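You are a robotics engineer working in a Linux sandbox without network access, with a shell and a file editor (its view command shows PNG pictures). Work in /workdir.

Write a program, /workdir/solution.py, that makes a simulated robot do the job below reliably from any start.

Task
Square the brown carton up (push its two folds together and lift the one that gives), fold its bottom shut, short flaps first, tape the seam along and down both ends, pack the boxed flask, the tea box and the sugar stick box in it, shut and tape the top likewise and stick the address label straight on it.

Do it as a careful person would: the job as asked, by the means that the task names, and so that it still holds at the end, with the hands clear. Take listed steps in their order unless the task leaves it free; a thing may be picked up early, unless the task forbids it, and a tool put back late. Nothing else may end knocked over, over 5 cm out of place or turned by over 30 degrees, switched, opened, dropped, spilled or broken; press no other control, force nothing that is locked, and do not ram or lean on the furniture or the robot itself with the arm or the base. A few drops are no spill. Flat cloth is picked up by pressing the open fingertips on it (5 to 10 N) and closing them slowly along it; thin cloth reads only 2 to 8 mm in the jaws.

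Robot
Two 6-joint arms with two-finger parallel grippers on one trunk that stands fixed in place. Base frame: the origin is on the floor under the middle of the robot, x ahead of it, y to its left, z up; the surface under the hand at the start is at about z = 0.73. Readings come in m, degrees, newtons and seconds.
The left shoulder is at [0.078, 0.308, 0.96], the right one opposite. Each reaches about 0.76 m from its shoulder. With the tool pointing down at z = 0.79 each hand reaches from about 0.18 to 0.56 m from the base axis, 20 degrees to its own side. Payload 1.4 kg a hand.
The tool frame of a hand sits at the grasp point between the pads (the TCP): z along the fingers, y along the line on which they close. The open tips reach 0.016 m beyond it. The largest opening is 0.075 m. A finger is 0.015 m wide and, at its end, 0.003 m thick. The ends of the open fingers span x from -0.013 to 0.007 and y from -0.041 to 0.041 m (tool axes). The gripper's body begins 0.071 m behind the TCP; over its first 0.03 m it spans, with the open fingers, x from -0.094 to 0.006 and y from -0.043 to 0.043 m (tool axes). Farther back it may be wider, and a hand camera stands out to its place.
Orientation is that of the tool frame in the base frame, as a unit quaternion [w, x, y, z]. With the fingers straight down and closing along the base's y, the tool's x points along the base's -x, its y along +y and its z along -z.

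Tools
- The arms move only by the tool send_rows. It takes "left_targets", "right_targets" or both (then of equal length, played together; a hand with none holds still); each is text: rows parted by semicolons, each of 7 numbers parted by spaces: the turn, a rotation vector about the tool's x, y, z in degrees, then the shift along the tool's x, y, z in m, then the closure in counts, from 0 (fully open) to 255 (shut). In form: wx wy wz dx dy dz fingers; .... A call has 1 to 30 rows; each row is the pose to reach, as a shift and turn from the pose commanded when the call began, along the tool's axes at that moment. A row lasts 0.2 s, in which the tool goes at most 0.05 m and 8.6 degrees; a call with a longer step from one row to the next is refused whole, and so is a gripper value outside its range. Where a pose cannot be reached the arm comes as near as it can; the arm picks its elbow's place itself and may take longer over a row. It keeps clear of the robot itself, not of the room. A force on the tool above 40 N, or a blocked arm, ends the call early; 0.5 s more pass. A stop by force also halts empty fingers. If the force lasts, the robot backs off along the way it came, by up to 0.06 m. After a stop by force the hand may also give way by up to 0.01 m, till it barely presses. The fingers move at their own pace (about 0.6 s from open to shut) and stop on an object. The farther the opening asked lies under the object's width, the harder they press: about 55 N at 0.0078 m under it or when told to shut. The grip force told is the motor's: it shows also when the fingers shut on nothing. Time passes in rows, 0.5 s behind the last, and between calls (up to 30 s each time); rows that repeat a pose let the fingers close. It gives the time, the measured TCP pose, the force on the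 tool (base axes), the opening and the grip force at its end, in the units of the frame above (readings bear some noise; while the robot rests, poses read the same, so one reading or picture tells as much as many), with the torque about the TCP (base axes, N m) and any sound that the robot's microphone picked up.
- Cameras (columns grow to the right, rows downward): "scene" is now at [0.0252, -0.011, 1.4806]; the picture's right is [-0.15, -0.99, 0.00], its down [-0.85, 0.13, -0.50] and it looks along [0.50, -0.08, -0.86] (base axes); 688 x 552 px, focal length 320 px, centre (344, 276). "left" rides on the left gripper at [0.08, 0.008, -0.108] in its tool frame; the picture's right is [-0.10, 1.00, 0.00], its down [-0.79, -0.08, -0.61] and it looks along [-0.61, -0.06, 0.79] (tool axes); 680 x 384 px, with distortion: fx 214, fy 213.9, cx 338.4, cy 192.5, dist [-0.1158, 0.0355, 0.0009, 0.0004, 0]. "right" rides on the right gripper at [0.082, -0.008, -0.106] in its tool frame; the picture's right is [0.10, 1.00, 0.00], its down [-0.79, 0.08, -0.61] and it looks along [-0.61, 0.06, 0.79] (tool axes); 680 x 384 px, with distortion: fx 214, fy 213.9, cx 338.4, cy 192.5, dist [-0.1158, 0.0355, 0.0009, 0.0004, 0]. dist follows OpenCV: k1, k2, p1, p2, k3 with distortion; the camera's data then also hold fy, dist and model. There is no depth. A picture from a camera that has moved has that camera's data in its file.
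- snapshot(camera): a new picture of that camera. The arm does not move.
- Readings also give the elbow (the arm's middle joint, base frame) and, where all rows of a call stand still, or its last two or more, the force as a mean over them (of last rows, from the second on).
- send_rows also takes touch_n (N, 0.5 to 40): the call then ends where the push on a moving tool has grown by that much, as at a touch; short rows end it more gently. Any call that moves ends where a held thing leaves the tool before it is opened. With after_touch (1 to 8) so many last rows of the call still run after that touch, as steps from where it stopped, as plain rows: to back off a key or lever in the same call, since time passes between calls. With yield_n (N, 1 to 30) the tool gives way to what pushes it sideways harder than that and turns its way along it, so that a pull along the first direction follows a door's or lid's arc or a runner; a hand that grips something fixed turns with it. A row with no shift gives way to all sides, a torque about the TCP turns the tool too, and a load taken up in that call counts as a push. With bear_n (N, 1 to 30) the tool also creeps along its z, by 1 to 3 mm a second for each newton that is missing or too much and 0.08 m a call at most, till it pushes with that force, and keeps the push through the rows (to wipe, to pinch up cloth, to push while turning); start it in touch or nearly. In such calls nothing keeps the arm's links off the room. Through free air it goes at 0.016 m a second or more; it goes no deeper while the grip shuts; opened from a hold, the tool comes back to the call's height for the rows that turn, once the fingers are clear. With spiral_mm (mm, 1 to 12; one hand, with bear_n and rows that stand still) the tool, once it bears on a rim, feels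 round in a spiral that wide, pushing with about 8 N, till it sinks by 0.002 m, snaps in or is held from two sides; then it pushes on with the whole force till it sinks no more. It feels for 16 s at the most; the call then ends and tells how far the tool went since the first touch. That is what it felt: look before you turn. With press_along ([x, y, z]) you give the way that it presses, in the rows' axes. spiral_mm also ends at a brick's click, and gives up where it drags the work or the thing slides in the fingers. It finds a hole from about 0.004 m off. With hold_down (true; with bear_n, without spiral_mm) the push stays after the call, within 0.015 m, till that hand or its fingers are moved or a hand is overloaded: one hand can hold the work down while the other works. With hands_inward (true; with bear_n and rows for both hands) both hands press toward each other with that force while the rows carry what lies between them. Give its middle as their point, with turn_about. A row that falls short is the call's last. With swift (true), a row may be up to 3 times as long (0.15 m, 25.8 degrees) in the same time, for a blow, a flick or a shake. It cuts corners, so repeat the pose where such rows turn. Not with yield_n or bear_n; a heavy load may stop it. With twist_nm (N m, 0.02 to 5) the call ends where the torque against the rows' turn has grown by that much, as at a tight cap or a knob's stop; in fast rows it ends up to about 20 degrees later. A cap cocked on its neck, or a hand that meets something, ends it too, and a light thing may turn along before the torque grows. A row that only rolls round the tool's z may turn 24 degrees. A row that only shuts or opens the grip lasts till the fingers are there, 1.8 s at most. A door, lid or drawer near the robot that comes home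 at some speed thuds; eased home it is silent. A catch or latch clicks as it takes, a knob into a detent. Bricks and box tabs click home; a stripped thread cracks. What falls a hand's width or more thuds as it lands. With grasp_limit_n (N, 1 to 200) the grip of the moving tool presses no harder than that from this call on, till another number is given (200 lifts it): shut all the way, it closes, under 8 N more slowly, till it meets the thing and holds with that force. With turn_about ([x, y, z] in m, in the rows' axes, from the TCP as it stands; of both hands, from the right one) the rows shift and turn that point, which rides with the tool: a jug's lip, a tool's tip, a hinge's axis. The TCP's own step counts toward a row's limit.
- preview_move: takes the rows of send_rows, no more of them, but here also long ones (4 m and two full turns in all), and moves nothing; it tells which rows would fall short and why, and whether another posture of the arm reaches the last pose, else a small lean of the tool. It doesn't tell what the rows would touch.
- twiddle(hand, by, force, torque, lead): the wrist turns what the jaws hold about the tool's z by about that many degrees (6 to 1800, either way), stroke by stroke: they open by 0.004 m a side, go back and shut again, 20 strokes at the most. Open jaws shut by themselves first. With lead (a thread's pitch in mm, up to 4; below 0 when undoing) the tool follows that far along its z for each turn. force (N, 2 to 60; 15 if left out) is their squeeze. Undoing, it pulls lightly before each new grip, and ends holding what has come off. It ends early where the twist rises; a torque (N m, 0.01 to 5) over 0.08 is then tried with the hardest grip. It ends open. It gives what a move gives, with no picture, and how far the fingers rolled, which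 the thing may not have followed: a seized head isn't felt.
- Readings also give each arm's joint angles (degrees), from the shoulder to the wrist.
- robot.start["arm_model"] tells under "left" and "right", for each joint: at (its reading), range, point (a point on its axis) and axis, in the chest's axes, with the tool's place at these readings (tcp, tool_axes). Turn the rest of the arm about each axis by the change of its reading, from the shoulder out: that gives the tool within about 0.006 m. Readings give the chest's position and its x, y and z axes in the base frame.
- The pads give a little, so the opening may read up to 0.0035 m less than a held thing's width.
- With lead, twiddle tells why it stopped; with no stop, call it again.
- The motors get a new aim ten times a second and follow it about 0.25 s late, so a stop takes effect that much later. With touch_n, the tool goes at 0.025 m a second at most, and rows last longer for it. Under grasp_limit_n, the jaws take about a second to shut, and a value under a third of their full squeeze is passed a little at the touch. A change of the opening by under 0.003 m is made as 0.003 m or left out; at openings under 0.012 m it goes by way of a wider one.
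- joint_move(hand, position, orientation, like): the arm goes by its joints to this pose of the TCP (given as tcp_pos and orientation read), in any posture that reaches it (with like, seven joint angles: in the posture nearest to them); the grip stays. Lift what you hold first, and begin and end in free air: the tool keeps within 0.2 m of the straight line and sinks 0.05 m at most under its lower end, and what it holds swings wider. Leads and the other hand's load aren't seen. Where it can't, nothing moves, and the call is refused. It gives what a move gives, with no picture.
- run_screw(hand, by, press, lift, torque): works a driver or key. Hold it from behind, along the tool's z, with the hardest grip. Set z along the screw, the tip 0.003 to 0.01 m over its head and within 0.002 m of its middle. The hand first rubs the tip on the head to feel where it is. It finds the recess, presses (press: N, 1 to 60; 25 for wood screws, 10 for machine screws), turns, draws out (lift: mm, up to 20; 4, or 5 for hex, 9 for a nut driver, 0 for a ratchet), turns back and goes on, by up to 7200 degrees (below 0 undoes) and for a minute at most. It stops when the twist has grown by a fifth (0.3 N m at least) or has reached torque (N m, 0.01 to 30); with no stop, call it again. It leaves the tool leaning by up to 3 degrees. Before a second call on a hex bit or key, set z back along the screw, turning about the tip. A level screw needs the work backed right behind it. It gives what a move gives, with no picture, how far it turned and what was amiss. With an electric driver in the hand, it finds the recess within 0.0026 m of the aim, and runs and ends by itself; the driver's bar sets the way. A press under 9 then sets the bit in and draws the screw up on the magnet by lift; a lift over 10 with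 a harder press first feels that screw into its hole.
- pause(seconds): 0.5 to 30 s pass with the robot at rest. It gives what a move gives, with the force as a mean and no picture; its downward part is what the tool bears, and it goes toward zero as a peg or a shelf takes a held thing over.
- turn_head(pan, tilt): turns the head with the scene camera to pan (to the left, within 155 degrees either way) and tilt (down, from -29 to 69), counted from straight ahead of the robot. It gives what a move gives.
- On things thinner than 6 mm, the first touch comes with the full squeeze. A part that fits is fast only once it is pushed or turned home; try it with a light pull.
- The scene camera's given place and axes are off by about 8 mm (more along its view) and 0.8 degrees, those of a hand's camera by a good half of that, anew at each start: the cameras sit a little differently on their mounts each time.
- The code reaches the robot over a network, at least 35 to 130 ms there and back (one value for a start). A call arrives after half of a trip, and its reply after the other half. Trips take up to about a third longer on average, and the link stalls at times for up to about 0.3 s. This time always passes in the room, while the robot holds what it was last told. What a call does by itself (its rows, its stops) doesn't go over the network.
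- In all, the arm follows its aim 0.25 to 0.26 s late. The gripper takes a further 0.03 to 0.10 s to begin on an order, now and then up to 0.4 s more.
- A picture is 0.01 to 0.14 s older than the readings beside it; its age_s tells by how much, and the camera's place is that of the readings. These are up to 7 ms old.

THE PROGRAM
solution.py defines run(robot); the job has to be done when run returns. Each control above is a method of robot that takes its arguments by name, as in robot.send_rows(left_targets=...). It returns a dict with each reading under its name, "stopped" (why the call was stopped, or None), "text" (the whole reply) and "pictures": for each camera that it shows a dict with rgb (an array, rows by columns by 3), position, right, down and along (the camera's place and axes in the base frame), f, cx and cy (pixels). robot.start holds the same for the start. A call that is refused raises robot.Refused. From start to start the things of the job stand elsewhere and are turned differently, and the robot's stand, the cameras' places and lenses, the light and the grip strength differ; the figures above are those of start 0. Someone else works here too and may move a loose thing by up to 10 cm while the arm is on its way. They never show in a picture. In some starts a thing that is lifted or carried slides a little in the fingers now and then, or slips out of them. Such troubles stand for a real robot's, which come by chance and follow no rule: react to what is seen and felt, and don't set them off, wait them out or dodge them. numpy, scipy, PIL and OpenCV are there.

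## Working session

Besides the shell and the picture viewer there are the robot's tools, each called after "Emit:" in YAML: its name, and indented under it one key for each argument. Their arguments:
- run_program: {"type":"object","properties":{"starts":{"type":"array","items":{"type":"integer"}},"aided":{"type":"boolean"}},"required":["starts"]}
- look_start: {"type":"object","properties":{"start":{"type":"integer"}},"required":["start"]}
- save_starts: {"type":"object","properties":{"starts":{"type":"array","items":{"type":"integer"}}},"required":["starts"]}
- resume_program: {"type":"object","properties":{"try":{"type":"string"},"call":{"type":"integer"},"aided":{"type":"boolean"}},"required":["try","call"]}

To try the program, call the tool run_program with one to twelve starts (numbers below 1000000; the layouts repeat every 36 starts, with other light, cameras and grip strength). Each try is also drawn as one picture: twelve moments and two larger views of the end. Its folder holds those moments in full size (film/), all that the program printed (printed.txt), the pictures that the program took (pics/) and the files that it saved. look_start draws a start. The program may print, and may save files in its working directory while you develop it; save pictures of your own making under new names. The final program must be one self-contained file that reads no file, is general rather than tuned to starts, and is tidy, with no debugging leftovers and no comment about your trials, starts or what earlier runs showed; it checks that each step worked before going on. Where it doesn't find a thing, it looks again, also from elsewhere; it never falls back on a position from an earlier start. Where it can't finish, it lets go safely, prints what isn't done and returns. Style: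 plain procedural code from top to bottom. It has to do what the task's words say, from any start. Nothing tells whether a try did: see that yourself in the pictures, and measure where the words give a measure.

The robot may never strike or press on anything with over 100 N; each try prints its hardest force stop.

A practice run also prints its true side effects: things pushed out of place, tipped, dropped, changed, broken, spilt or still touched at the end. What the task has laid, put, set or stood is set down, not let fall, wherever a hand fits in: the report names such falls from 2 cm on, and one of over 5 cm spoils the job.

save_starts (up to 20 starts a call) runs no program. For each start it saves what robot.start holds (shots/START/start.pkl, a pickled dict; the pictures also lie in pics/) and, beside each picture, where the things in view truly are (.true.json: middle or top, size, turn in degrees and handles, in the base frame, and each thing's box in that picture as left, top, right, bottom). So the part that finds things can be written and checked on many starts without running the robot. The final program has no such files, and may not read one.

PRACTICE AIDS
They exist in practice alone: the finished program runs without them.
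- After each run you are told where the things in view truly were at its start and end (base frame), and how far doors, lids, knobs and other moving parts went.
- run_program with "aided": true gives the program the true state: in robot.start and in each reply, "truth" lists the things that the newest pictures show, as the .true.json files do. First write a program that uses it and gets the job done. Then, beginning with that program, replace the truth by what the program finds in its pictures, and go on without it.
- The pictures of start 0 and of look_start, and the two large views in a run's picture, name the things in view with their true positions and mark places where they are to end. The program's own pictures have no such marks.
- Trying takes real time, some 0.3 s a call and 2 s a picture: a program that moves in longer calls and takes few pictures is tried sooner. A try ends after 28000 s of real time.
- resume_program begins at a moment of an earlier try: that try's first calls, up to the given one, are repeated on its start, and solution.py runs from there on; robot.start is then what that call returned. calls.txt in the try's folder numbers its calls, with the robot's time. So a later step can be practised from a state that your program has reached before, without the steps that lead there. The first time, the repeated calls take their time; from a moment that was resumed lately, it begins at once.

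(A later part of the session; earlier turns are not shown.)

```bash
cd /workdir/dev; for f in flaps.py hold.py gun2.py lookat.py ex21.py ex23.py ex24.py mock.py build2.sh; do echo "#### $f"; cat $f; done
```

```text
#### flaps.py


def long_flaps(box, goal_yaw):
    L = lambda *a, **k: at_box("left", box, *a, **k)
    R = lambda *a, **k: at_box("right", box, *a, **k)
    def rolled(side, phi, width=0.0, down=4, twist=0.45, out=0.0, rise=0.0, lean=None):
        r = 0.062
        return L(0.092 + out, side * (0.085 - r * sin(phi) + 0.002 * cos(phi)), r * cos(phi) + 0.002 * sin(phi) + rise, 70,
                 side * (phi if lean is None else lean), -90, width, push=(0, 0, -down), twist=side * twist)
    def press(h, f, n=0.022):
        return R(0.01, n, h, 32, np.interp(h, [0.02, 0.1], [0, 12]), -90, push=(0, -0.2 * f, -f), x=-0.013)
    jump("left", *rolled(1, 0, out=0.06, rise=0.03))
    jump("right", *R(-0.058, -0.02, 0.12, 38, 15, -90, x=-0.013))
    move("right", R(-0.058, -0.03, 0.07, 38, 6, -90, x=-0.013), R(-0.058, -0.036, 0.04, 38, 3, -90, x=-0.013), speed=0.06, grasp_limit_n=200)
    move("right", R(-0.058, -0.036, -0.016, 38, 3, -90, push=(0, 0, -5), x=-0.013), speed=0.05)
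    move("left", rolled(1, 0, 0.06, 0, 0, 0.05, 0.01), rolled(1, 0, 0.06, 0, 0), speed=0.06)
    move("left", rolled(1, 0, 0, 0, 0), grasp_limit_n=50)
    move("left", *[rolled(1, phi) for phi in (15, 30, 42, 52)], speed=0.05, spin=20); truth()
    move("right", R(-0.04, -0.036, 0.06, 38, 6, -90, x=-0.013), R(0.01, -0.02, 0.11, 34, 12, -90, x=-0.013), speed=0.08)
    box = (box[0], goal_yaw, box[2])
    move("left", rolled(1, 55), rolled(1, 66), rolled(1, 77), speed=0.05, spin=20); rep("77", ["left"]); truth()
    move("right", press(0.1, 0), press(0.04, 0), speed=0.1)
    follow({"right": [press(0.022, 0), press(0.016, 7)], "left": [rolled(1, 77), rolled(1, 77, 0, 1, 0.1)]}, speed=0.05); rep("taken"); truth()
    move("left", rolled(1, 77, 0.014, 0, 0), rolled(1, 77, 0.014, 0, 0), rolled(1, 77, 0.014, 0, 0, 0.06), speed=0.08); truth()
    move("right", press(0.006, 8), speed=0.05); rep("flat", ["right"]); truth()
    c, yaw = box_frame(); print(c, yaw); box = (c, yaw, box[2])
    move("left", rolled(1, 0, 0.06, 0, 0, 0.06, 0.02), rolled(-1, 0, 0.06, 0, 0, 0.06, 0.01), rolled(-1, 0, 0.06, 0, 0, -0.005), speed=0.1)
    move("left", rolled(-1, 0, 0, 0, 0, -0.005), grasp_limit_n=50); truth()
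    move("left", *[rolled(-1, phi, down=2, out=-0.005) for phi in (15, 30, 45)], speed=0.05, spin=20); truth()
    move("left", *[rolled(-1, phi, down=4, out=-0.005) for phi in (55, 66, 77)], speed=0.05, spin=20); rep("77", ["left"]); truth()
    move("right", press(0.03, 2), R(0.1, 0, 0.13, 20, 25, -90, 0.075), speed=0.08); rep("held"); truth(); truth("right")
#### hold.py


def rolled(box, side, phi, width=0.0, down=4, twist=0.45, out=0.0, rise=0.0):
    r = 0.062
    return at_box("left", box, 0.09 + out, side * (0.085 - r * sin(phi) + 0.002 * cos(phi)), r * cos(phi) + 0.002 * sin(phi) + rise, 70,
                  side * phi, -90, width, push=(0, 0, -down), twist=side * twist)


def press(box, n, h, f, width=0.0):
    return at_box("right", box, 0.01, n, h, 32, np.interp(h, [0.02, 0.1], [0, 12]), -90, width, push=(0, 0, -f), x=-0.013)


def straddle(box, h, f=0.0, out=0.0, brace=0.0):
    return at_box("left", box, 0.095 + out, 0, h, 45, 0, -90, 0.044, push=(-brace, 0, -f), x=0.007)


def assume(hand, w):
    STATE["way"][hand] = w; STATE["aim"][hand] = sagged(hand, w[0], w[1], w[3], np.zeros(6))


def hand_over(box):
    move("right", press(box, 0.022, 0.05, 0), press(box, 0, 0.05, 0, 0.05), press(box, 0, 0.05, 0, 0.05), speed=0.08); truth()
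    follow({"right": [press(box, 0, 0.022, 0, 0.05), press(box, 0, 0.016, 9, 0.05)], "left": [rolled(box, -1, 77), rolled(box, -1, 77, 0, 1, 0.1)]}, speed=0.06); rep("both"); truth()
    move("left", rolled(box, -1, 77, 0.014, 0, 0, 0, 0.005), rolled(box, -1, 77, 0.014, 0, 0, 0, 0.005), rolled(box, -1, 77, 0.014, 0, 0, 0.07, 0.01), speed=0.08); truth()
    move("right", press(box, 0, 0.004, 15, 0.05), speed=0.06); rep("flat", ["right"]); truth()
    c, yaw = box_frame(); box = (c, yaw, box[2])
    move("left", straddle(box, 0.05, 0, 0.06), straddle(box, 0.04), straddle(box, 0.012), speed=0.1)
    follow({"left": [straddle(box, 0.004), straddle(box, 0.004, 14)], "right": [press(box, 0, 0.004, 15, 0.05), press(box, 0, 0.004, 0, 0.05)]}, speed=0.05)
    move("right", press(box, 0, 0.05, 0, 0.05), at_box("right", box, 0.14, 0, 0.13, 20, 25, -90, 0.075), speed=0.1); rep("held"); truth(); truth("left")
    return box
#### gun2.py


ROLLER = np.array([0.1415, -0.0505, 0.0])
GRASP = np.array([-0.052, -0.018, -0.003])
BALANCE = np.array([0.02, 0.0, 0.0])
HOLD = frame([sin(15), 0, -cos(15)], x=X)


def with_gun(G, point, spot, hold=HOLD, width=0.0, push=(0, 0, 0), weight=3.8):
    """The way of the right hand that puts the gun's `spot` at `point`, with the gun's axes G."""
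    origin = np.asarray(point) - G @ spot
    p = origin + G @ GRASP
    push = np.asarray(push, float)
    return way(p, G @ hold, width, push + weight * Z, p, np.cross(point - p, push) + np.cross(origin + G @ BALANCE - p, weight * Z))


def upright(t, alpha):
    u = -cos(alpha) * Z - sin(alpha) * t
    w = np.cross(Z, t)
    return np.column_stack([u, np.cross(w, u), w])


def shift_gun(start, yaw, goal, goal_yaw):
    hold = tool(0, 65)
    def at(point, a, rise=0.0, width=0.0, weight=0.0):
        return with_gun(turn(Z, a), np.array([*point[:2], 0.756 + rise]), GRASP, hold, width, weight=weight)
    jump("right", *at(start, yaw, 0.09))
    move("right", at(start, yaw, 0.06, 0.06), at(start, yaw, 0, 0.06), speed=0.1)
    move("right", at(start, yaw), grasp_limit_n=200); rep("grip", ["right"])
    move("right", at(start, yaw, 0.015, weight=3.8), at(goal, goal_yaw, 0.015, weight=3.8), at(goal, goal_yaw, 0.002, weight=2), speed=0.1, spin=30)
    move("right", at(goal, goal_yaw), at(goal, goal_yaw, 0, 0.06), at(goal, goal_yaw, 0, 0.06), at(goal, goal_yaw, 0.09, 0.06), speed=0.1)


def take_gun(point, yaw):
    def at(rise=0.0, width=0.0, weight=0.0):
        return with_gun(turn(Z, yaw), np.array([*point[:2], 0.756 + rise]), GRASP, HOLD, width, weight=weight)
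    jump("right", *at(0.09))
    move("right", at(0.06, 0.06), at(0, 0.06), speed=0.1)
    move("right", at(), grasp_limit_n=200); rep("grip", ["right"])
    move("right", at(0.01, weight=3.8), at(0.1, weight=3.8), speed=0.1)


def gun_truth():
    truth(show=False); truth(show=False)
    g = TRUTH["red tape gun"]
    print(g["centre"], g["yaw"], g["tilt"])
    return np.array(g["centre"]) + turn(Z, g["yaw"]) @ GRASP, g["yaw"]


def taping(box, s, h, alpha, push=(0, 0)):
    c, yaw, rim = box
    t = heading(yaw + 90)
    return with_gun(upright(t, alpha), np.array([*c[:2], rim + 0.004 + h]) + s * t, ROLLER, push=push[0] * t + push[1] * Z)
#### lookat.py


def look2(hand, eye, target, local=(-0.9, 0, 0.42)):
    best = None
    along = unit(np.asarray(target) - np.asarray(eye))
    local = frame(local, y=[0, 1, 0])
    for roll in range(0, 360, 10):
        R = frame(along, x=[0.01, 0.02, -1]) @ turn(Z, roll) @ local.T
        p = np.asarray(eye) - R @ [0.08, 0.008 * SIDE[hand], -0.107]
        q, margin = ik(hand, p, R)
        low = min(p[2] - 0.04, (p + R @ [-0.094, 0, -0.071])[2] - 0.045, fk(hand, q)[0][3][2] - 0.08)
        m = min(margin, 15) + 100 * p[1] * SIDE[hand]
        if margin > 0 and low > 0.81 and (best is None or m > best[0]):
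            best = (m, p, R)
    print("look", best[1], best[2][:, 2])
    jump(hand, best[1], best[2])
#### ex21.py


def main(robot):
    c, yaw = box_frame(); print(c, yaw)
    box = (c, yaw, 0.917)
    assume("left", rolled(box, -1, 77)); assume("right", press(box, 0.022, 0.006, 8))
    box = hand_over(box)
    robot.turn_head(pan=-25, tilt=55)
    TRUTH.setdefault("red tape gun", {'centre': [0.531, -0.549, 0.759], 'yaw': 14.0, 'tilt': 0})
    p, a = gun_truth()
    shift_gun(p, a, [0.40, -0.55], 65)
    p, a = gun_truth()
    if MOCK: p, a = [0.40, -0.55], 65
    take_gun(p, a)
    move("right", taping(box, -0.24, 0.0, 0), taping(box, -0.17, -0.06, 0), speed=0.15); rep("before", ["right"])
    gun_truth(); truth()
#### ex23.py


def main(robot):
    c, yaw = box_frame(); print(c, yaw)
    box = (c, yaw, 0.917)
    T = lambda *a: taping(box, *a)
    assume("left", straddle(box, 0.004, 14))
    assume("right", T(-0.17, -0.06, 0))
    def show(tag):
        rep(tag, ["right"]); truth()
    follow({"right": [T(-0.1355, -0.06, 0), T(-0.1355, -0.06, 0, (4, 0))], "left": [straddle(box, 0.004, 15), straddle(box, 0.004, 15, 0, 1)]}, speed=0.04); show("wall")
    move("right", T(-0.1355, -0.02, 0, (4, 2)), T(-0.1355, 0.0, 0, (4, 2)), speed=0.04); show("up")
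    move("right", T(-0.134, 0.008, 2, (3.5, 1)), T(-0.128, 0.014, 5, (3, 0)), T(-0.11, 0.014, 8, (2, -2)), speed=0.04); show("over")
    move("right", T(-0.1, 0.012, 8, (2, -5)), T(-0.06, 0.012, 8, (2, -6)), speed=0.04); show("along")
    move("right", T(-0.03, 0.012, 8, (2, -8)), speed=0.04); show("along")
    move("left", straddle(box, 0.004, 0), straddle(box, 0.03, 0, 0.03), straddle(box, 0.04, 0, 0.2), speed=0.1); show("left out")
    jump("left", [0.25, 0.35, 1.0], tool(-40, 50))
    move("right", T(0.03, 0.012, 15, (2, -8)), speed=0.04); show("along")
    move("right", T(0.11, 0.012, 35, (2, -8)), speed=0.04); show("along"); truth("left")
#### ex24.py


def main(robot):
    c, yaw = box_frame(); print(c, yaw)
    box = (c, yaw, 0.917)
    T = lambda *a: taping(box, *a)
    assume("right", T(0.11, 0.012, 35, (2, -8)))
    def show(tag):
        rep(tag, ["right"]); truth("left")
        p, R = pose("right"); G = R @ HOLD.T; r = p + G @ (ROLLER - GRASP) - [*c[:2], 0.921]
        print("    roller s,n,h", r @ heading(yaw + 90), r @ heading(yaw), r[2])
    move("left", way([0.38, 0.17, 0.83], tool(-35, 36), 0)); show("start")
    move("right", T(0.1355, -0.03, 45, (0, -1.5)), speed=0.04); show("wall")
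    move("right", T(0.1355, -0.03, 45, (-2, -1.5)), speed=0.04); show("press")
    move("right", T(0.1355, -0.06, 45, (-2, -1.5)), speed=0.04); show("down")
    for a in (35, 25, 15):
        move("right", T(0.1355, -0.06, a, (-2, -1.5)), speed=0.04); show("tilt")
    move("right", T(0.17, -0.06, 25), speed=0.04); show("away")
    move("right", T(0.2, -0.03, 25), speed=0.04); show("away")
#### mock.py
"""dry run: python mock.py runs/NNN  (kinematics only, truth frozen at that run's last snapshots)"""
import sys, pickle, runpy, numpy as np
ns = runpy.run_path("/workdir/solution.py", init_globals={"MOCK": True})
LOG, SHOTS = pickle.load(open(sys.argv[1] + '/log.pkl', 'rb'))
truth = {}
for _, last, seen in SHOTS: truth.update(seen)
class Refused(Exception): pass
class Robot:
    Refused = Refused
    def __init__(s):
        s.start = dict(last, truth=list(truth.values())); s.r = dict(s.start, stopped=None, text='', pictures={c: None for c in ('scene', 'left', 'right')})
    def joint_move(s, hand, position, orientation):
        q, m = ns['ik'](hand, np.array(position), ns['quat_matrix'](orientation))
        if m < 1: print('JUMP UNREACHABLE', hand, np.round(position, 3), q.round(), round(m, 1), 'line', sys._getframe(2).f_lineno)
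        s.r = dict(s.r, **{hand + '_tcp_pos': position, hand + '_orientation': orientation}); return s.r
    def send_rows(s, left_targets=None, right_targets=None, **k):
        for hand, t in (('left', left_targets), ('right', right_targets)):
            if t:
                row = [float(x) for x in t.split(';')[-1].split()]
                R = ns['quat_matrix'](s.r[hand + '_orientation'])
                s.r = dict(s.r, **{hand + '_tcp_pos': list(s.r[hand + '_tcp_pos'] + R @ row[3:6]), hand + '_orientation': ns['matrix_quat'](R @ ns['Rot'].from_rotvec(np.radians(row[:3])).as_matrix())})
        return s.r
    def __getattr__(s, n): return lambda **k: s.r
import io, contextlib, os
os.chdir('/tmp')
out = io.StringIO()
try:
    with contextlib.redirect_stdout(out): ns['run'](Robot())
finally:
    print('\n'.join(l for l in out.getvalue().splitlines() if 'REACH' in l)[:3000] or 'dry run ok')
#### build2.sh
#!/bin/bash
cd /workdir/dev; cat kin.py motion2.py dbg2.py base.py "$@" > ../solution.py; python -m py_compile ../solution.py
```

```bash
cd /workdir/dev; for f in steps.py steps2.py steps3.py steps4.py steps5.py cam.py mont.py; do echo "#### $f"; cat $f; done; cat ../runs/058_start22/printed.txt
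```

```text
#### steps.py

def heading(degrees):
    return np.array([np.cos(np.radians(degrees)), np.sin(np.radians(degrees)), 0.0])


def shift_item(name, x, y, yaw):
    t = TRUTH[name]
    c = np.array(t["centre"]); length, width, height = t["size"]
    c[2] = 0.73 + max(0.022, height - 0.02)
    goal = np.array([x, y, c[2]])
    best = max((min(ik("left", c, tool(a, 90 - b))[1], ik("left", c + 0.08 * Z, tool(a, 90 - b))[1], ik("left", goal + 0.08 * Z, tool(yaw, 90 - b))[1], 15) - 0.1 * abs(b - 10), a, b)
               for a in (t["yaw"], t["yaw"] + 180) for b in range(-10, 50, 5))
    R, Rg = tool(best[1], 90 - best[2]), tool(yaw, 90 - best[2])
    jump("left", c + 0.08 * Z, R)
    move("left", (c + 0.04 * Z, R, counts(width + 0.02)), (c, R), speed=0.1)
    move("left", (c, R, 255), grasp_limit_n=12)
    rep("grip " + name, ["left"])
    move("left", (c + 0.075 * Z, R), (goal + 0.075 * Z, Rg)); rep("carry", ["left"])
    move("left", (goal - 0.002 * Z, Rg), speed=0.08)
    move("left", (goal, Rg, counts(width + 0.02)))
    move("left", (goal + 0.08 * Z, Rg))


def drag(x, y, yaw):
    c = TRUTH["brown carton"]
    a = c["yaw"] + 90
    p = np.array(c["centre"]) - 0.04 * heading(a + 90); p[2] = 0.744 + 0.015
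    g = np.array([x, y, p[2]]) - 0.04 * heading(yaw + 90)
    R, Rg = tool(a, 75), tool(yaw, 75)
    jump("right", p + 0.06 * Z, R)
    move("right", (p + 0.01 * Z, R, 0), leaning("right", p, R, -5 * Z), speed=0.08); rep("press", ["right"])
    d = unit(g - p)
    move("right", leaning("right", g, Rg, -5 * Z + 2.5 * d), speed=0.08, spin=20); rep("dragged", ["right"])
    move("right", (pose("right")[0] + 0.08 * Z, Rg))


def square(top=118):
    c = TRUTH["brown carton"]
    u = turn(Z, c["yaw"] + 90) @ X; v = np.cross(Z, u)
    fl = np.array(c["centre"]) + 0.12 * v; fl[2] = 0.73
    fr = fl - 0.41 * v
    down = turn(v, -20) @ frame(-Z, x=-u)
    RL = turn(u, -47) @ down; RR = turn(u, 45) @ down
    tipl = np.array([0, 0, 0.016]); tipr = np.array([0, -0.039, 0.016])
    pl = fl + 0.018 * v - RL @ tipl
    pr = fr - 0.02 * v - RR @ tipr
    jump("left", pl + 0.1 * Z, RL); jump("right", pr + 0.1 * Z, RR)
    follow({"left": [(pl + 0.02 * Z, RL, 255)], "right": [(pr + 0.02 * Z, RR, 0)]}, grasp_limit_n=200)
    follow({"left": [(pl - 0.006 * Z, RL)], "right": [(pr - 0.006 * Z, RR)]}, speed=0.03); rep("touch"); print(pl, pr)
    pl[2] = pose("left")[0][2]; pr[2] = pose("right")[0][2]
    follow({"left": [leaning("left", pl - 0.018 * v, RL, -4 * v - 2 * Z)], "right": [leaning("right", pr + 0.02 * v, RR, 4 * v - 1 * Z)]}, speed=0.04); rep("push"); truth()
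    pl = pose("left")[0]; pr = pose("right")[0]
    def fold(a):
        return 0.17 * ((1 - np.cos(np.radians(a))) * v + np.sin(np.radians(a)) * Z)
    lift = 0.41 * ((1 - np.cos(np.radians(15))) * v + np.sin(np.radians(15)) * Z)
    d = unit(0.41 * v - lift)
    for f in (4, 7, 10, 13):
        follow({"left": [leaning("left", pl, RL, -f * v - 2 * Z)], "right": [leaning("right", pr + lift, RR, f * d + 0.7 * Z)]}, speed=0.06); rep("f %d" % f); truth()
    for a in (55, 75, 90, 105, top):
        d = unit(0.41 * v - fold(a))
        follow({"left": [leaning("left", pl, RL, -3 * v - 2 * Z)], "right": [leaning("right", pr + fold(a), RR, 3.5 * d)]}, speed=0.06); rep("arc %d" % a); truth()
    p = pose("right")[0]
    move("right", (p - 0.06 * v + 0.01 * Z, RR), (p - 0.16 * v + 0.04 * Z, RR), speed=0.06); truth()
    move("left", (pl + 0.04 * v + 0.02 * Z, RL), (pl + 0.1 * v + 0.12 * Z, RL)); truth()

#### steps2.py


def cos(degrees):
    return np.cos(np.radians(degrees))


def sin(degrees):
    return np.sin(np.radians(degrees))


def square2(top=145):
    c = TRUTH["brown carton"]
    u = turn(Z, c["yaw"] + 90) @ X; v = np.cross(Z, u)
    fl = np.array(c["centre"]) + 0.12 * v; fl[2] = 0.73
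    fr = fl - 0.41 * v
    RL = turn(u, -47) @ turn(v, -20) @ frame(-Z, x=-u)
    pl = fl + 0.018 * v - RL @ [0, 0, 0.016]
    spot = np.array([0, 0.007, 0.006])
    def axes(lean):
        return turn(u, -lean) @ turn(v, -np.interp(lean, [20, 40], [8, 22])) @ frame(-Z, x=-u)
    def right(length, tilt, lean, push):
        C = A + length * (-cos(tilt) * v + sin(tilt) * Z)
        return leaning("right", C - axes(lean) @ spot, axes(lean), push, C)
    def along(tilt):
        return cos(tilt) * v - sin(tilt) * Z
    RR = axes(-15)
    pr = fr - 0.02 * v - RR @ [0, 0, 0.016]
    jump("left", pl + 0.1 * Z, RL); jump("right", pr + 0.1 * Z, RR)
    follow({"left": [(pl + 0.02 * Z, RL, 255)], "right": [(pr + 0.02 * Z, RR, 255)]}, grasp_limit_n=200)
    follow({"left": [(pl - 0.006 * Z, RL)], "right": [(pr - 0.004 * Z, RR)]}, speed=0.03); rep("touch")
    pl[2] = pose("left")[0][2]; pr[2] = pose("right")[0][2]
    follow({"left": [leaning("left", pl - 0.018 * v, RL, -4 * v - 4 * Z)], "right": [leaning("right", pr + 0.02 * v, RR, 6 * v - 1 * Z)]}, speed=0.04); rep("push")
    pl = pose("left")[0]; p, R = pose("right")
    A = p + R @ spot + 0.41 * v
    follow({"left": [leaning("left", pl, RL, -4 * v - 4 * Z)], "right": [right(0.41, t, 1.2 * t - 15, 6 * along(t) + 0.4 * Z) for t in (5, 10, 15, 20, 25, 30)]}, speed=0.1); rep("tilt", ["right"]); truth()
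    for f in (12, 16, 19, 22, 25, 28, 31):
        follow({"left": [leaning("left", pl, RL, -0.3 * f * v - (3 + 0.2 * f) * Z)] * 4, "right": [right(0.41, 30, 21, f * along(30) + 0.4 * Z)] * 4}, speed=0.08)
        p, R = pose("right")
        span = np.linalg.norm(p + R @ spot - A)
        print("f", f, round(span, 3), force("right").round())
        if span < 0.39:
            break
    def arc(a):
        x, z = 0.237 + 0.167 * cos(a), 0.167 * sin(a)
        tilt = np.degrees(np.arctan2(z, x))
        return right(np.hypot(x, z), tilt, np.interp(a, [70, 105, 125], [15, 33, 40]), 3 * along(np.interp(a, [90, 120], [tilt, 85])))
    for a in (75, 90, 105):
        follow({"left": [leaning("left", pl, RL, -2 * v - 3 * Z)], "right": [arc(a)]}, speed=0.06); truth()
    move("left", (pl + 0.06 * v + 0.03 * Z, RL), (pl + 0.2 * v + 0.15 * Z, RL)); truth()
    for a in range(115, top + 1, 10):
        move("right", arc(a), speed=0.06); truth()
    move("right", *[arc(a) for a in range(top, 80, -10)], speed=0.06); truth()
    p, R = pose("right")
    move("right", (p - 0.05 * v + 0.04 * Z, R), speed=0.06); truth()


def carton_frame():
    truth(show=False)
    c = TRUTH["brown carton"]
    return np.array(c["centre"]), c["yaw"]


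def tumble(start, yaw, goal, goal_yaw, long_half, high_half, toe=45, p0=22):
    """start, goal: centre over the table; long_half: half extent away from the robot at the start"""
    def at(hand, k, gap, rise, f):
        s = SIDE[hand]
        a = yaw + (goal_yaw - yaw) * k / 90
        v = heading(a + 90)
        R = turn(Z, a) @ turn(Y, p0 + k - 90) @ turn(X, -s * toe) @ np.diag([-1.0, 1, -1])
        c = np.array([*(np.array(start[:2]) + (np.array(goal[:2]) - start[:2]) * k / 90), 0.73 + long_half * sin(k) + high_half * cos(k) + rise])
        tip = c + s * (0.1235 + gap) * v
        return leaning(hand, tip - 0.016 * R[:, 2], R, -s * f * v + (0.4 * Z if rise > 0 else 0 * Z), tip) + (255,)
    for hand in HANDS:
        p, R, _ = at(hand, 0, 0.04, 0, 0)
        jump(hand, p + 0.1 * Z, R)
    follow({h: [at(h, 0, 0.04, 0, 0), at(h, 0, 0.01, 0, 0)] for h in HANDS}, speed=0.12)
    follow({h: [at(h, 0, 0, 0, 6)] for h in HANDS}, speed=0.05); rep("squeeze"); truth()
    follow({h: [at(h, k, 0, 0.015, 6) for k in (0, 15, 30, 45)] for h in HANDS}, speed=0.08, spin=25); truth()
    follow({h: [at(h, k, 0, 0.015, 6) for k in (60, 75, 90)] + [at(h, 90, 0, -0.004, 6)] for h in HANDS}, speed=0.08, spin=25); rep("down"); truth()
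    follow({h: [at(h, 90, 0.0, 0, 0), at(h, 90, 0.04, 0, 0)] for h in HANDS}, speed=0.08); truth()
#### steps3.py


def stand(start, yaw, goal, goal_yaw, far=0.189, grip=15):
    """pinch the upper near flap of the lying carton and stand it up; start, goal: middle of the walls"""
    foot0 = np.array([*start[:2], 0.73]) + (far - 0.052) * heading(yaw)
    foot1 = np.array([*goal[:2], 0.73]) - 0.087 * heading(goal_yaw)
    def at(k, pitch, flap, part, rise=0.0, back=0.0, width=0.0):
        a = yaw + (goal_yaw - yaw) * part
        hinge = far * (sin(k) * Z - cos(k) * X) + 0.173 * (cos(k) * Z + sin(k) * X)
        p = foot0 + (foot1 - foot0) * part + rise * Z + turn(Z, a) @ (hinge + (0.07 + back) * (sin(flap) * Z - cos(flap) * X))
        return leaning("right", p, tool(a, pitch, -90), (0.5 * Z if k > 0 else 0 * Z)) + (counts(width),)
    jump("right", *at(0, 22, 0, 0, 0.13, 0.05)[:2])
    move("right", at(0, 22, 0, 0, 0, 0.05, 0.06), at(0, 22, 0, 0, 0, 0, 0.06), speed=0.1)
    move("right", at(0, 22, 0, 0), grasp_limit_n=grip)
    move("right", at(22, 22, 22, 0, 0.004), at(40, 40, 40, 0.4, 0.012), at(55, 55, 55, 0.8, 0.012), at(68, 68, 68, 1, 0.008), speed=0.12, spin=30)
    move("right", *[at(k, 70, 70, 1, -0.002) for k in (70, 78)], speed=0.06, spin=25); truth()
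    move("right", at(78, 70, 72, 1, 0, 0, 0.02), at(78, 70, 72, 1, 0, 0, 0.02), at(84, 68, 84, 1, 0, 0, 0.03), at(90, 66, 92, 1, 0, 0, 0.04), at(90, 66, 86, 1, 0, 0, 0.075),
         at(90, 56, 88, 1, 0, 0.05, 0.075), speed=0.06); truth()


def box_frame():
    """standing carton from the truth: middle, yaw of the long walls' normal"""
    truth(show=False); truth(show=False)
    c = TRUTH["brown carton"]
    m = (np.array(TRUTH["left wall"]["centre"]) + TRUTH["right wall"]["centre"]) / 2
    return m, c["yaw"] + 90


FACES = {"back": ([-0.013, 0, 0.016], [0.707, 0, 0.707]), "front": ([0.007, 0, 0.016], [0, 0, 1]),
         "plus": ([-0.003, 0.003, 0.016], [0, -0.37, 0.93]), "minus": ([-0.003, -0.003, 0.016], [0, 0.37, 0.93])}


def fold(hand, hinge, out, axes, face, top, press=6, watch=(), first=True):
    corner, side = FACES[face]
    def at(phi, f, clear=0.0):
        R = axes(phi)
        d = R @ side
        flap = sin(phi) * out - cos(phi) * Z
        if d @ (cos(phi) * out + sin(phi) * Z) < 0:
            d = flap
        edge = hinge - 0.083 * flap + 0.003 * (cos(phi) * out + sin(phi) * Z)
        tip = edge + np.interp(phi, [45, 80], [0.03, 0.014]) * d + clear * Z
        lean = np.interp(phi, [0, 60, 90, 125], [15, 15, 0, -15])
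        return leaning(hand, tip - R @ corner, R, -f * (cos(lean) * Z + sin(lean) * out), tip) + (255,)
    if first:
        jump(hand, *at(0, 0, 0.04)[:2])
    move(hand, at(0, 0, 0.04), at(0, 0), speed=0.05, grasp_limit_n=200)
    last = 0
    for stop in tuple(watch) + (top,):
        move(hand, *[at(phi, press) for phi in np.linspace(last, stop, int((stop - last) / 12) + 2)], speed=0.05); rep(str(stop), [hand]); truth()
        last = stop
    move(hand, *([at(90, 0, 0.01)] if top > 90 else []), at(75, 0, 0.03), at(40, 0, 0.06), speed=0.08); truth()
#### steps4.py


def short_flaps(c, yaw, goal, goal_yaw, rim, lean=20, shift=-0.02):
    """c: middle; yaw: heading of the long walls' normal"""
    def at(hand, c, yaw, out, up, width, push=(0, 0), toe=0, inner=False):
        s = SIDE[hand]
        u, t = heading(yaw), s * heading(yaw + 90)
        R = turn(u, s * toe) @ tool(yaw, 90 - lean)
        tip = np.array([*c[:2], rim + up]) + (0.1218 + out) * t + shift * u
        spot = np.array([0, -s * 0.041 if inner else 0, 0.016])
        return leaning(hand, tip - R @ spot, R, push[0] * t + push[1] * Z, tip) + (counts(width),)
    def both(*ways, **options):
        return follow({h: [way(h) for way in ways] for h in HANDS}, **options)
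    for h in HANDS:
        jump(h, *at(h, c, yaw, 0, 0.115, 0.06)[:2])
    both(lambda h: at(h, c, yaw, 0, 0.11, 0.06), lambda h: at(h, c, yaw, 0, 0.06, 0.06), speed=0.08)
    both(lambda h: at(h, c, yaw, 0, 0.06, 0), grasp_limit_n=15)
    both(lambda h: at(h, goal, goal_yaw, 0, 0.062, 0, (5, 0.3)), speed=0.05); rep("pull"); truth()
    c, yaw = goal, goal_yaw
    both(lambda h: at(h, c, yaw, 0, 0.062, 0), lambda h: at(h, c, yaw, 0, 0.062, 0.04), lambda h: at(h, c, yaw, 0, 0.105, 0.04), speed=0.08); truth()
    def arc(phi, r, f=3):
        return lambda h: at(h, c, yaw, 0.004 * cos(phi) - r * sin(phi), r * cos(phi) + 0.004 * sin(phi), 0.075, (-f * cos(phi), -f * sin(phi)), inner=True)
    both(lambda h: at(h, c, yaw, 0.02, 0.105, 0.075, inner=True), lambda h: at(h, c, yaw, 0.02, 0.068, 0.075, inner=True), speed=0.1)
    both(*[arc(phi, 0.068) for phi in (0, 15, 30)], speed=0.05); rep("30"); truth()
    both(arc(45, 0.068), arc(60, 0.063), arc(75, 0.056), arc(90, 0.052), speed=0.05); rep("90"); truth()
    both(arc(115, 0.054), speed=0.05); rep("115"); truth()
    both(lambda h: at(h, c, yaw, -0.004, -0.022, 0, (0, -3)), grasp_limit_n=25); rep("pinch"); truth()
    both(lambda h: at(h, c, yaw, -0.004, -0.022, 0.06), lambda h: at(h, c, yaw, -0.004, -0.022, 0.06), lambda h: at(h, c, yaw, 0, 0.11, 0.06), speed=0.06); truth()
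#### steps5.py


def reaching(hand, tip, R0, spot=(0, 0, 0), least=0, margin=7, toward=None):
    """R0 leaned away from the shoulder just as far as the arm needs it"""
    out = tip - [0.06, 0.3 * SIDE[hand], 0] if toward is None else toward
    best = None
    for lean in range(least, 75):
        R = turn(np.cross(out, Z), lean) @ R0
        p = tip - R @ np.asarray(spot, float)
        m = ik(hand, p, R)[1]
        if m >= margin:
            return p, R
        if best is None or m > best[0]:
            best = (m, p, R)
    return best[1:]


def steer(c, yaw, goal, goal_yaw, rim):
    """left hand takes the far long flap and moves the carton"""
    def at(c, yaw, up, width, lean=None):
        tip = np.array([*c[:2], rim + up]) + 0.0868 * heading(yaw) + 0.06 * heading(yaw + 90)
        if lean is None:
            return reaching("left", tip, tool(yaw - 90, 90), toward=heading(yaw - 90), least=45) + (counts(width),)
        return tip, tool(yaw - 90, 90 - lean), counts(width)
    jump("left", *at(c, yaw, 0.125, 0.06)[:2])
    low = at(c, yaw, 0.06, 0.06)
    lean = np.degrees(np.arccos(-low[1][2, 2])); print("lean", lean)
    move("left", at(c, yaw, 0.115, 0.06), low, speed=0.08)
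    move("left", at(c, yaw, 0.06, 0, lean), grasp_limit_n=30)
    move("left", *[at(c[:2] + (goal - c[:2]) * f, yaw + (goal_yaw - yaw) * f, 0.062, 0, lean) for f in (0.25, 0.5, 0.75, 1)], speed=0.06, spin=20); rep("steered", ["left"])
    move("left", at(goal, goal_yaw, 0.06, 0.06, lean), at(goal, goal_yaw, 0.06, 0.06, lean), at(goal, goal_yaw, 0.06, 0.06, lean), at(goal, goal_yaw, 0.125, 0.06), speed=0.08); truth()


def long_flaps(c, yaw, rim, toe=25):
    def at(hand, out, up, push=(0, 0)):
        s = SIDE[hand]
        n = s * heading(yaw)
        tip = np.array([*c[:2], rim + up]) + (0.085 + out) * n
        if hand == "left":
            R = turn(heading(yaw - 90), -toe) @ tool(yaw - 90, 38)
        else:
            R = tool(yaw, 55)
        return leaning(hand, tip - R @ [0, 0, 0.016], R, push[0] * n + push[1] * Z, tip) + (255,)
    def both(*ways, **options):
        return follow({h: [way(h) for way in ways] for h in HANDS}, **options)
    def arc(phi, r, f=3.5):
        return lambda h: at(h, 0.008 * cos(phi) - r * sin(phi), r * cos(phi) + 0.008 * sin(phi), (-f * cos(phi), -f * sin(phi)))
    for h in HANDS:
        jump(h, *at(h, 0.05, 0.125)[:2])
    both(lambda h: at(h, 0.04, 0.062), lambda h: at(h, 0.015, 0.062), speed=0.08, grasp_limit_n=200); truth()
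    both(*[arc(phi, 0.062) for phi in (0, 15, 30)], speed=0.05); rep("30"); truth()
    both(arc(45, 0.062), arc(60, 0.062, 4), speed=0.05); rep("60"); truth()
    both(arc(75, 0.062, 5), arc(90, 0.062, 6), speed=0.05); rep("90"); truth()
    both(arc(90, 0.062, 10), speed=0.05); rep("90"); truth()
    both(arc(60, 0.062, 0), arc(30, 0.062, 0), lambda h: at(h, 0.02, 0.11), speed=0.08); truth()
#### cam.py
import json, numpy as np, cv2
def load(f):
    c = json.load(open(f.replace('.png', '.json')))
    c = {k: (np.array(v) if isinstance(v, list) else v) for k, v in c.items()}
    c['rgb'] = cv2.imread(f)[:, :, ::-1].copy()
    return c
def project(c, P):
    d = np.asarray(P, float) - c['position']
    z = d @ c['along']; x = d @ c['right'] / z; y = d @ c['down'] / z
    if 'dist' in c:
        k1, k2, p1, p2, _ = c['dist']; r = x*x + y*y; k = 1 + k1*r + k2*r*r
        x, y = x*k + 2*p1*x*y + p2*(r + 2*x*x), y*k + p1*(r + 2*y*y) + 2*p2*x*y
    return np.stack([c['cx'] + c['f']*x, c['cy'] + c.get('fy', c['f'])*y], -1)
def ray(c, uv):
    uv = np.asarray(uv, float).reshape(-1, 1, 2)
    K = np.array([[c['f'], 0, c['cx']], [0, c.get('fy', c['f']), c['cy']], [0, 0, 1]])
    n = cv2.undistortPoints(uv, K, np.array(c.get('dist', np.zeros(5)), float)).reshape(-1, 2)
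    return c['along'] + n[:, :1]*c['right'] + n[:, 1:]*c['down']
def onz(c, uv, z):
    d = ray(c, uv); return c['position'] + d*((z - c['position'][2])/d[:, 2:])
def rect(c, o, u, v, ur, vr, res):
    a, b = np.meshgrid(np.arange(ur[0], ur[1], res), np.arange(vr[1], vr[0], -res))
    P = np.asarray(o) + a[..., None]*u + b[..., None]*v
    m = project(c, P).astype(np.float32)
    return cv2.remap(c['rgb'], m[..., 0], m[..., 1], cv2.INTER_CUBIC)
#### mont.py
#!/usr/bin/env python3
"""mont.py out cols scale [crop=x0,y0,x1,y1] files..."""
import sys, os
from PIL import Image, ImageDraw
out, cols, scale = sys.argv[1], int(sys.argv[2]), float(sys.argv[3])
fs = sys.argv[4:]; crop = None; ims = []
for f in fs:
    if f.startswith('crop='):
        crop = tuple(map(int, f[5:].split(','))) if f[5:] else None; continue
    im = Image.open(f).convert('RGB')
    if crop: im = im.crop(crop)
    im = im.resize((int(im.width*scale), int(im.height*scale)), Image.LANCZOS)
    ImageDraw.Draw(im).text((3, 3), os.path.basename(f), fill=(255, 0, 0)); ims.append(im)
w, h = max(i.width for i in ims), max(i.height for i in ims)
W = Image.new('RGB', (w*min(cols, len(ims)), h*((len(ims)+cols-1)//cols)))
for i, im in enumerate(ims): W.paste(im, (i % cols*w, i//cols*h))
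W.save('/workdir/v/'+out+'.png'); print(W.size)
[ 0.4269 -0.1184  0.866 ] 9.0
start t=247.8 | r p=[0.394,0.102,1.069] e=[-5,28,-41] r=[4.6,4.2,3.5] F=[-2,1,-4] o=0.0218 
   T: kb=90 fb=90 ft=1 lw=89 rb=90 ([0.341, -0.132, 0.866], -81.0, 90)
    roller s,n,h 0.1544060745948676 -0.006817726513264964 -0.03605053360648103
wall t=249.7 | r p=[0.39,0.134,1.044] e=[-1,6,-7] r=[1.2,1.0,1.1] F=[-2,-4,-4] o=0.0218 
   T: kb=90 fb=90 ft=1 lw=89 rb=90 ([0.341, -0.132, 0.866], -81.0, 90)
    roller s,n,h 0.1446815131130509 0.0003648605492571494 -0.03961982038124434
press t=250.8 | r p=[0.391,0.126,1.043] e=[0,-3,-8] r=[-2.7,1.3,-0.6] F=[1,2,-3] o=0.0218 
   T: kb=90 fb=90 ft=1 lw=89 rb=90 ([0.342, -0.145, 0.866], -80.0, 90)
    roller s,n,h 0.12607083895164573 -0.006148003525279813 -0.03222028747664685
down t=252.3 | r p=[0.393,0.125,1.032] e=[3,-4,12] r=[0.6,-1.4,-2.3] F=[1,3,0] o=0.0218 
   T: kb=90 fb=90 ft=1 lw=89 rb=90 ([0.342, -0.145, 0.866], -80.0, 90)
    roller s,n,h 0.13265375159045437 0.0014342312788094092 -0.04911341616395093
tilt t=254.0 | r p=[0.396,0.095,1.025] e=[0,-4,-13] r=[-4.0,1.1,-1.2] F=[1,3,-4] o=0.0218 
   T: kb=90 fb=90 ft=1 lw=89 rb=90 ([0.343, -0.153, 0.866], -81.0, 90)
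    roller s,n,h 0.11964727570879695 -0.007344410252759393 -0.06677721318883445
tilt t=255.7 | r p=[0.401,0.062,1.036] e=[0,-6,-14] r=[-5.0,1.3,-1.0] F=[0,2,-3] o=0.0218 
   T: kb=90 fb=90 ft=1 lw=89 rb=90 ([0.345, -0.166, 0.866], -81.0, 90)
    roller s,n,h 0.11430615970028617 -0.008661906953904244 -0.06847192486862674
tilt t=257.4 | r p=[0.405,0.025,1.042] e=[-1,-9,-14] r=[-5.5,1.3,-0.8] F=[1,3,-2] o=0.0218 
   T: kb=90 fb=90 ft=1 lw=89 rb=90 ([0.348, -0.187, 0.866], -82.0, 90)
    roller s,n,h 0.10868748363187464 -0.010280235123795996 -0.07124679541110268
away t=260.3 | r p=[0.394,0.106,1.051] e=[-1,4,1] r=[0.5,0.1,0.0] F=[2,5,-3] o=0.0218 snap
   T: kb=90 fb=90 ft=1 lw=89 rb=90 ([0.348, -0.187, 0.866], -82.0, 90)
    roller s,n,h 0.17580649437833049 -0.0008030201828388285 -0.059342680670336656
away t=262.2 | r p=[0.39,0.134,1.081] e=[-1,3,1] r=[0.6,0.0,0.3] F=[-2,-4,-6] o=0.0218 
   T: kb=90 fb=90 ft=1 lw=89 rb=90 ([0.348, -0.187, 0.866], -82.0, 90)
    roller s,n,h 0.2050330315003401 3.885516616329575e-05 -0.029633450655865978
```

```bash
cd /workdir; ls runs/058_start22/pics/*.png runs/058_start22/ runs/058_start22/film; python dev/mont.py out 4 1.6 crop=80,100,330,340 runs/058_start22/pics/*left.png
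```

```text
runs/058_start22/pics/236_left.png
runs/058_start22/pics/237_scene.png
runs/058_start22/pics/238_scene.png
runs/058_start22/pics/240_left.png
runs/058_start22/pics/242_left.png
runs/058_start22/pics/244_left.png
runs/058_start22/pics/246_left.png
runs/058_start22/pics/248_left.png
runs/058_start22/pics/250_left.png
runs/058_start22/pics/252_left.png
runs/058_start22/pics/255_left.png
runs/058_start22/pics/257_left.png

runs/058_start22/:
calls.txt
film
film.png
log.pkl
pics
printed.txt
solution.py

runs/058_start22/film:
00_245s.png
01_245s.png
02_246s.png
03_246s.png
04_246s.png
05_246s.png
06_246s.png
07_260s.png
08_260s.png
09_260s.png
10_262s.png
11_262s.png
(1600, 1152)
```

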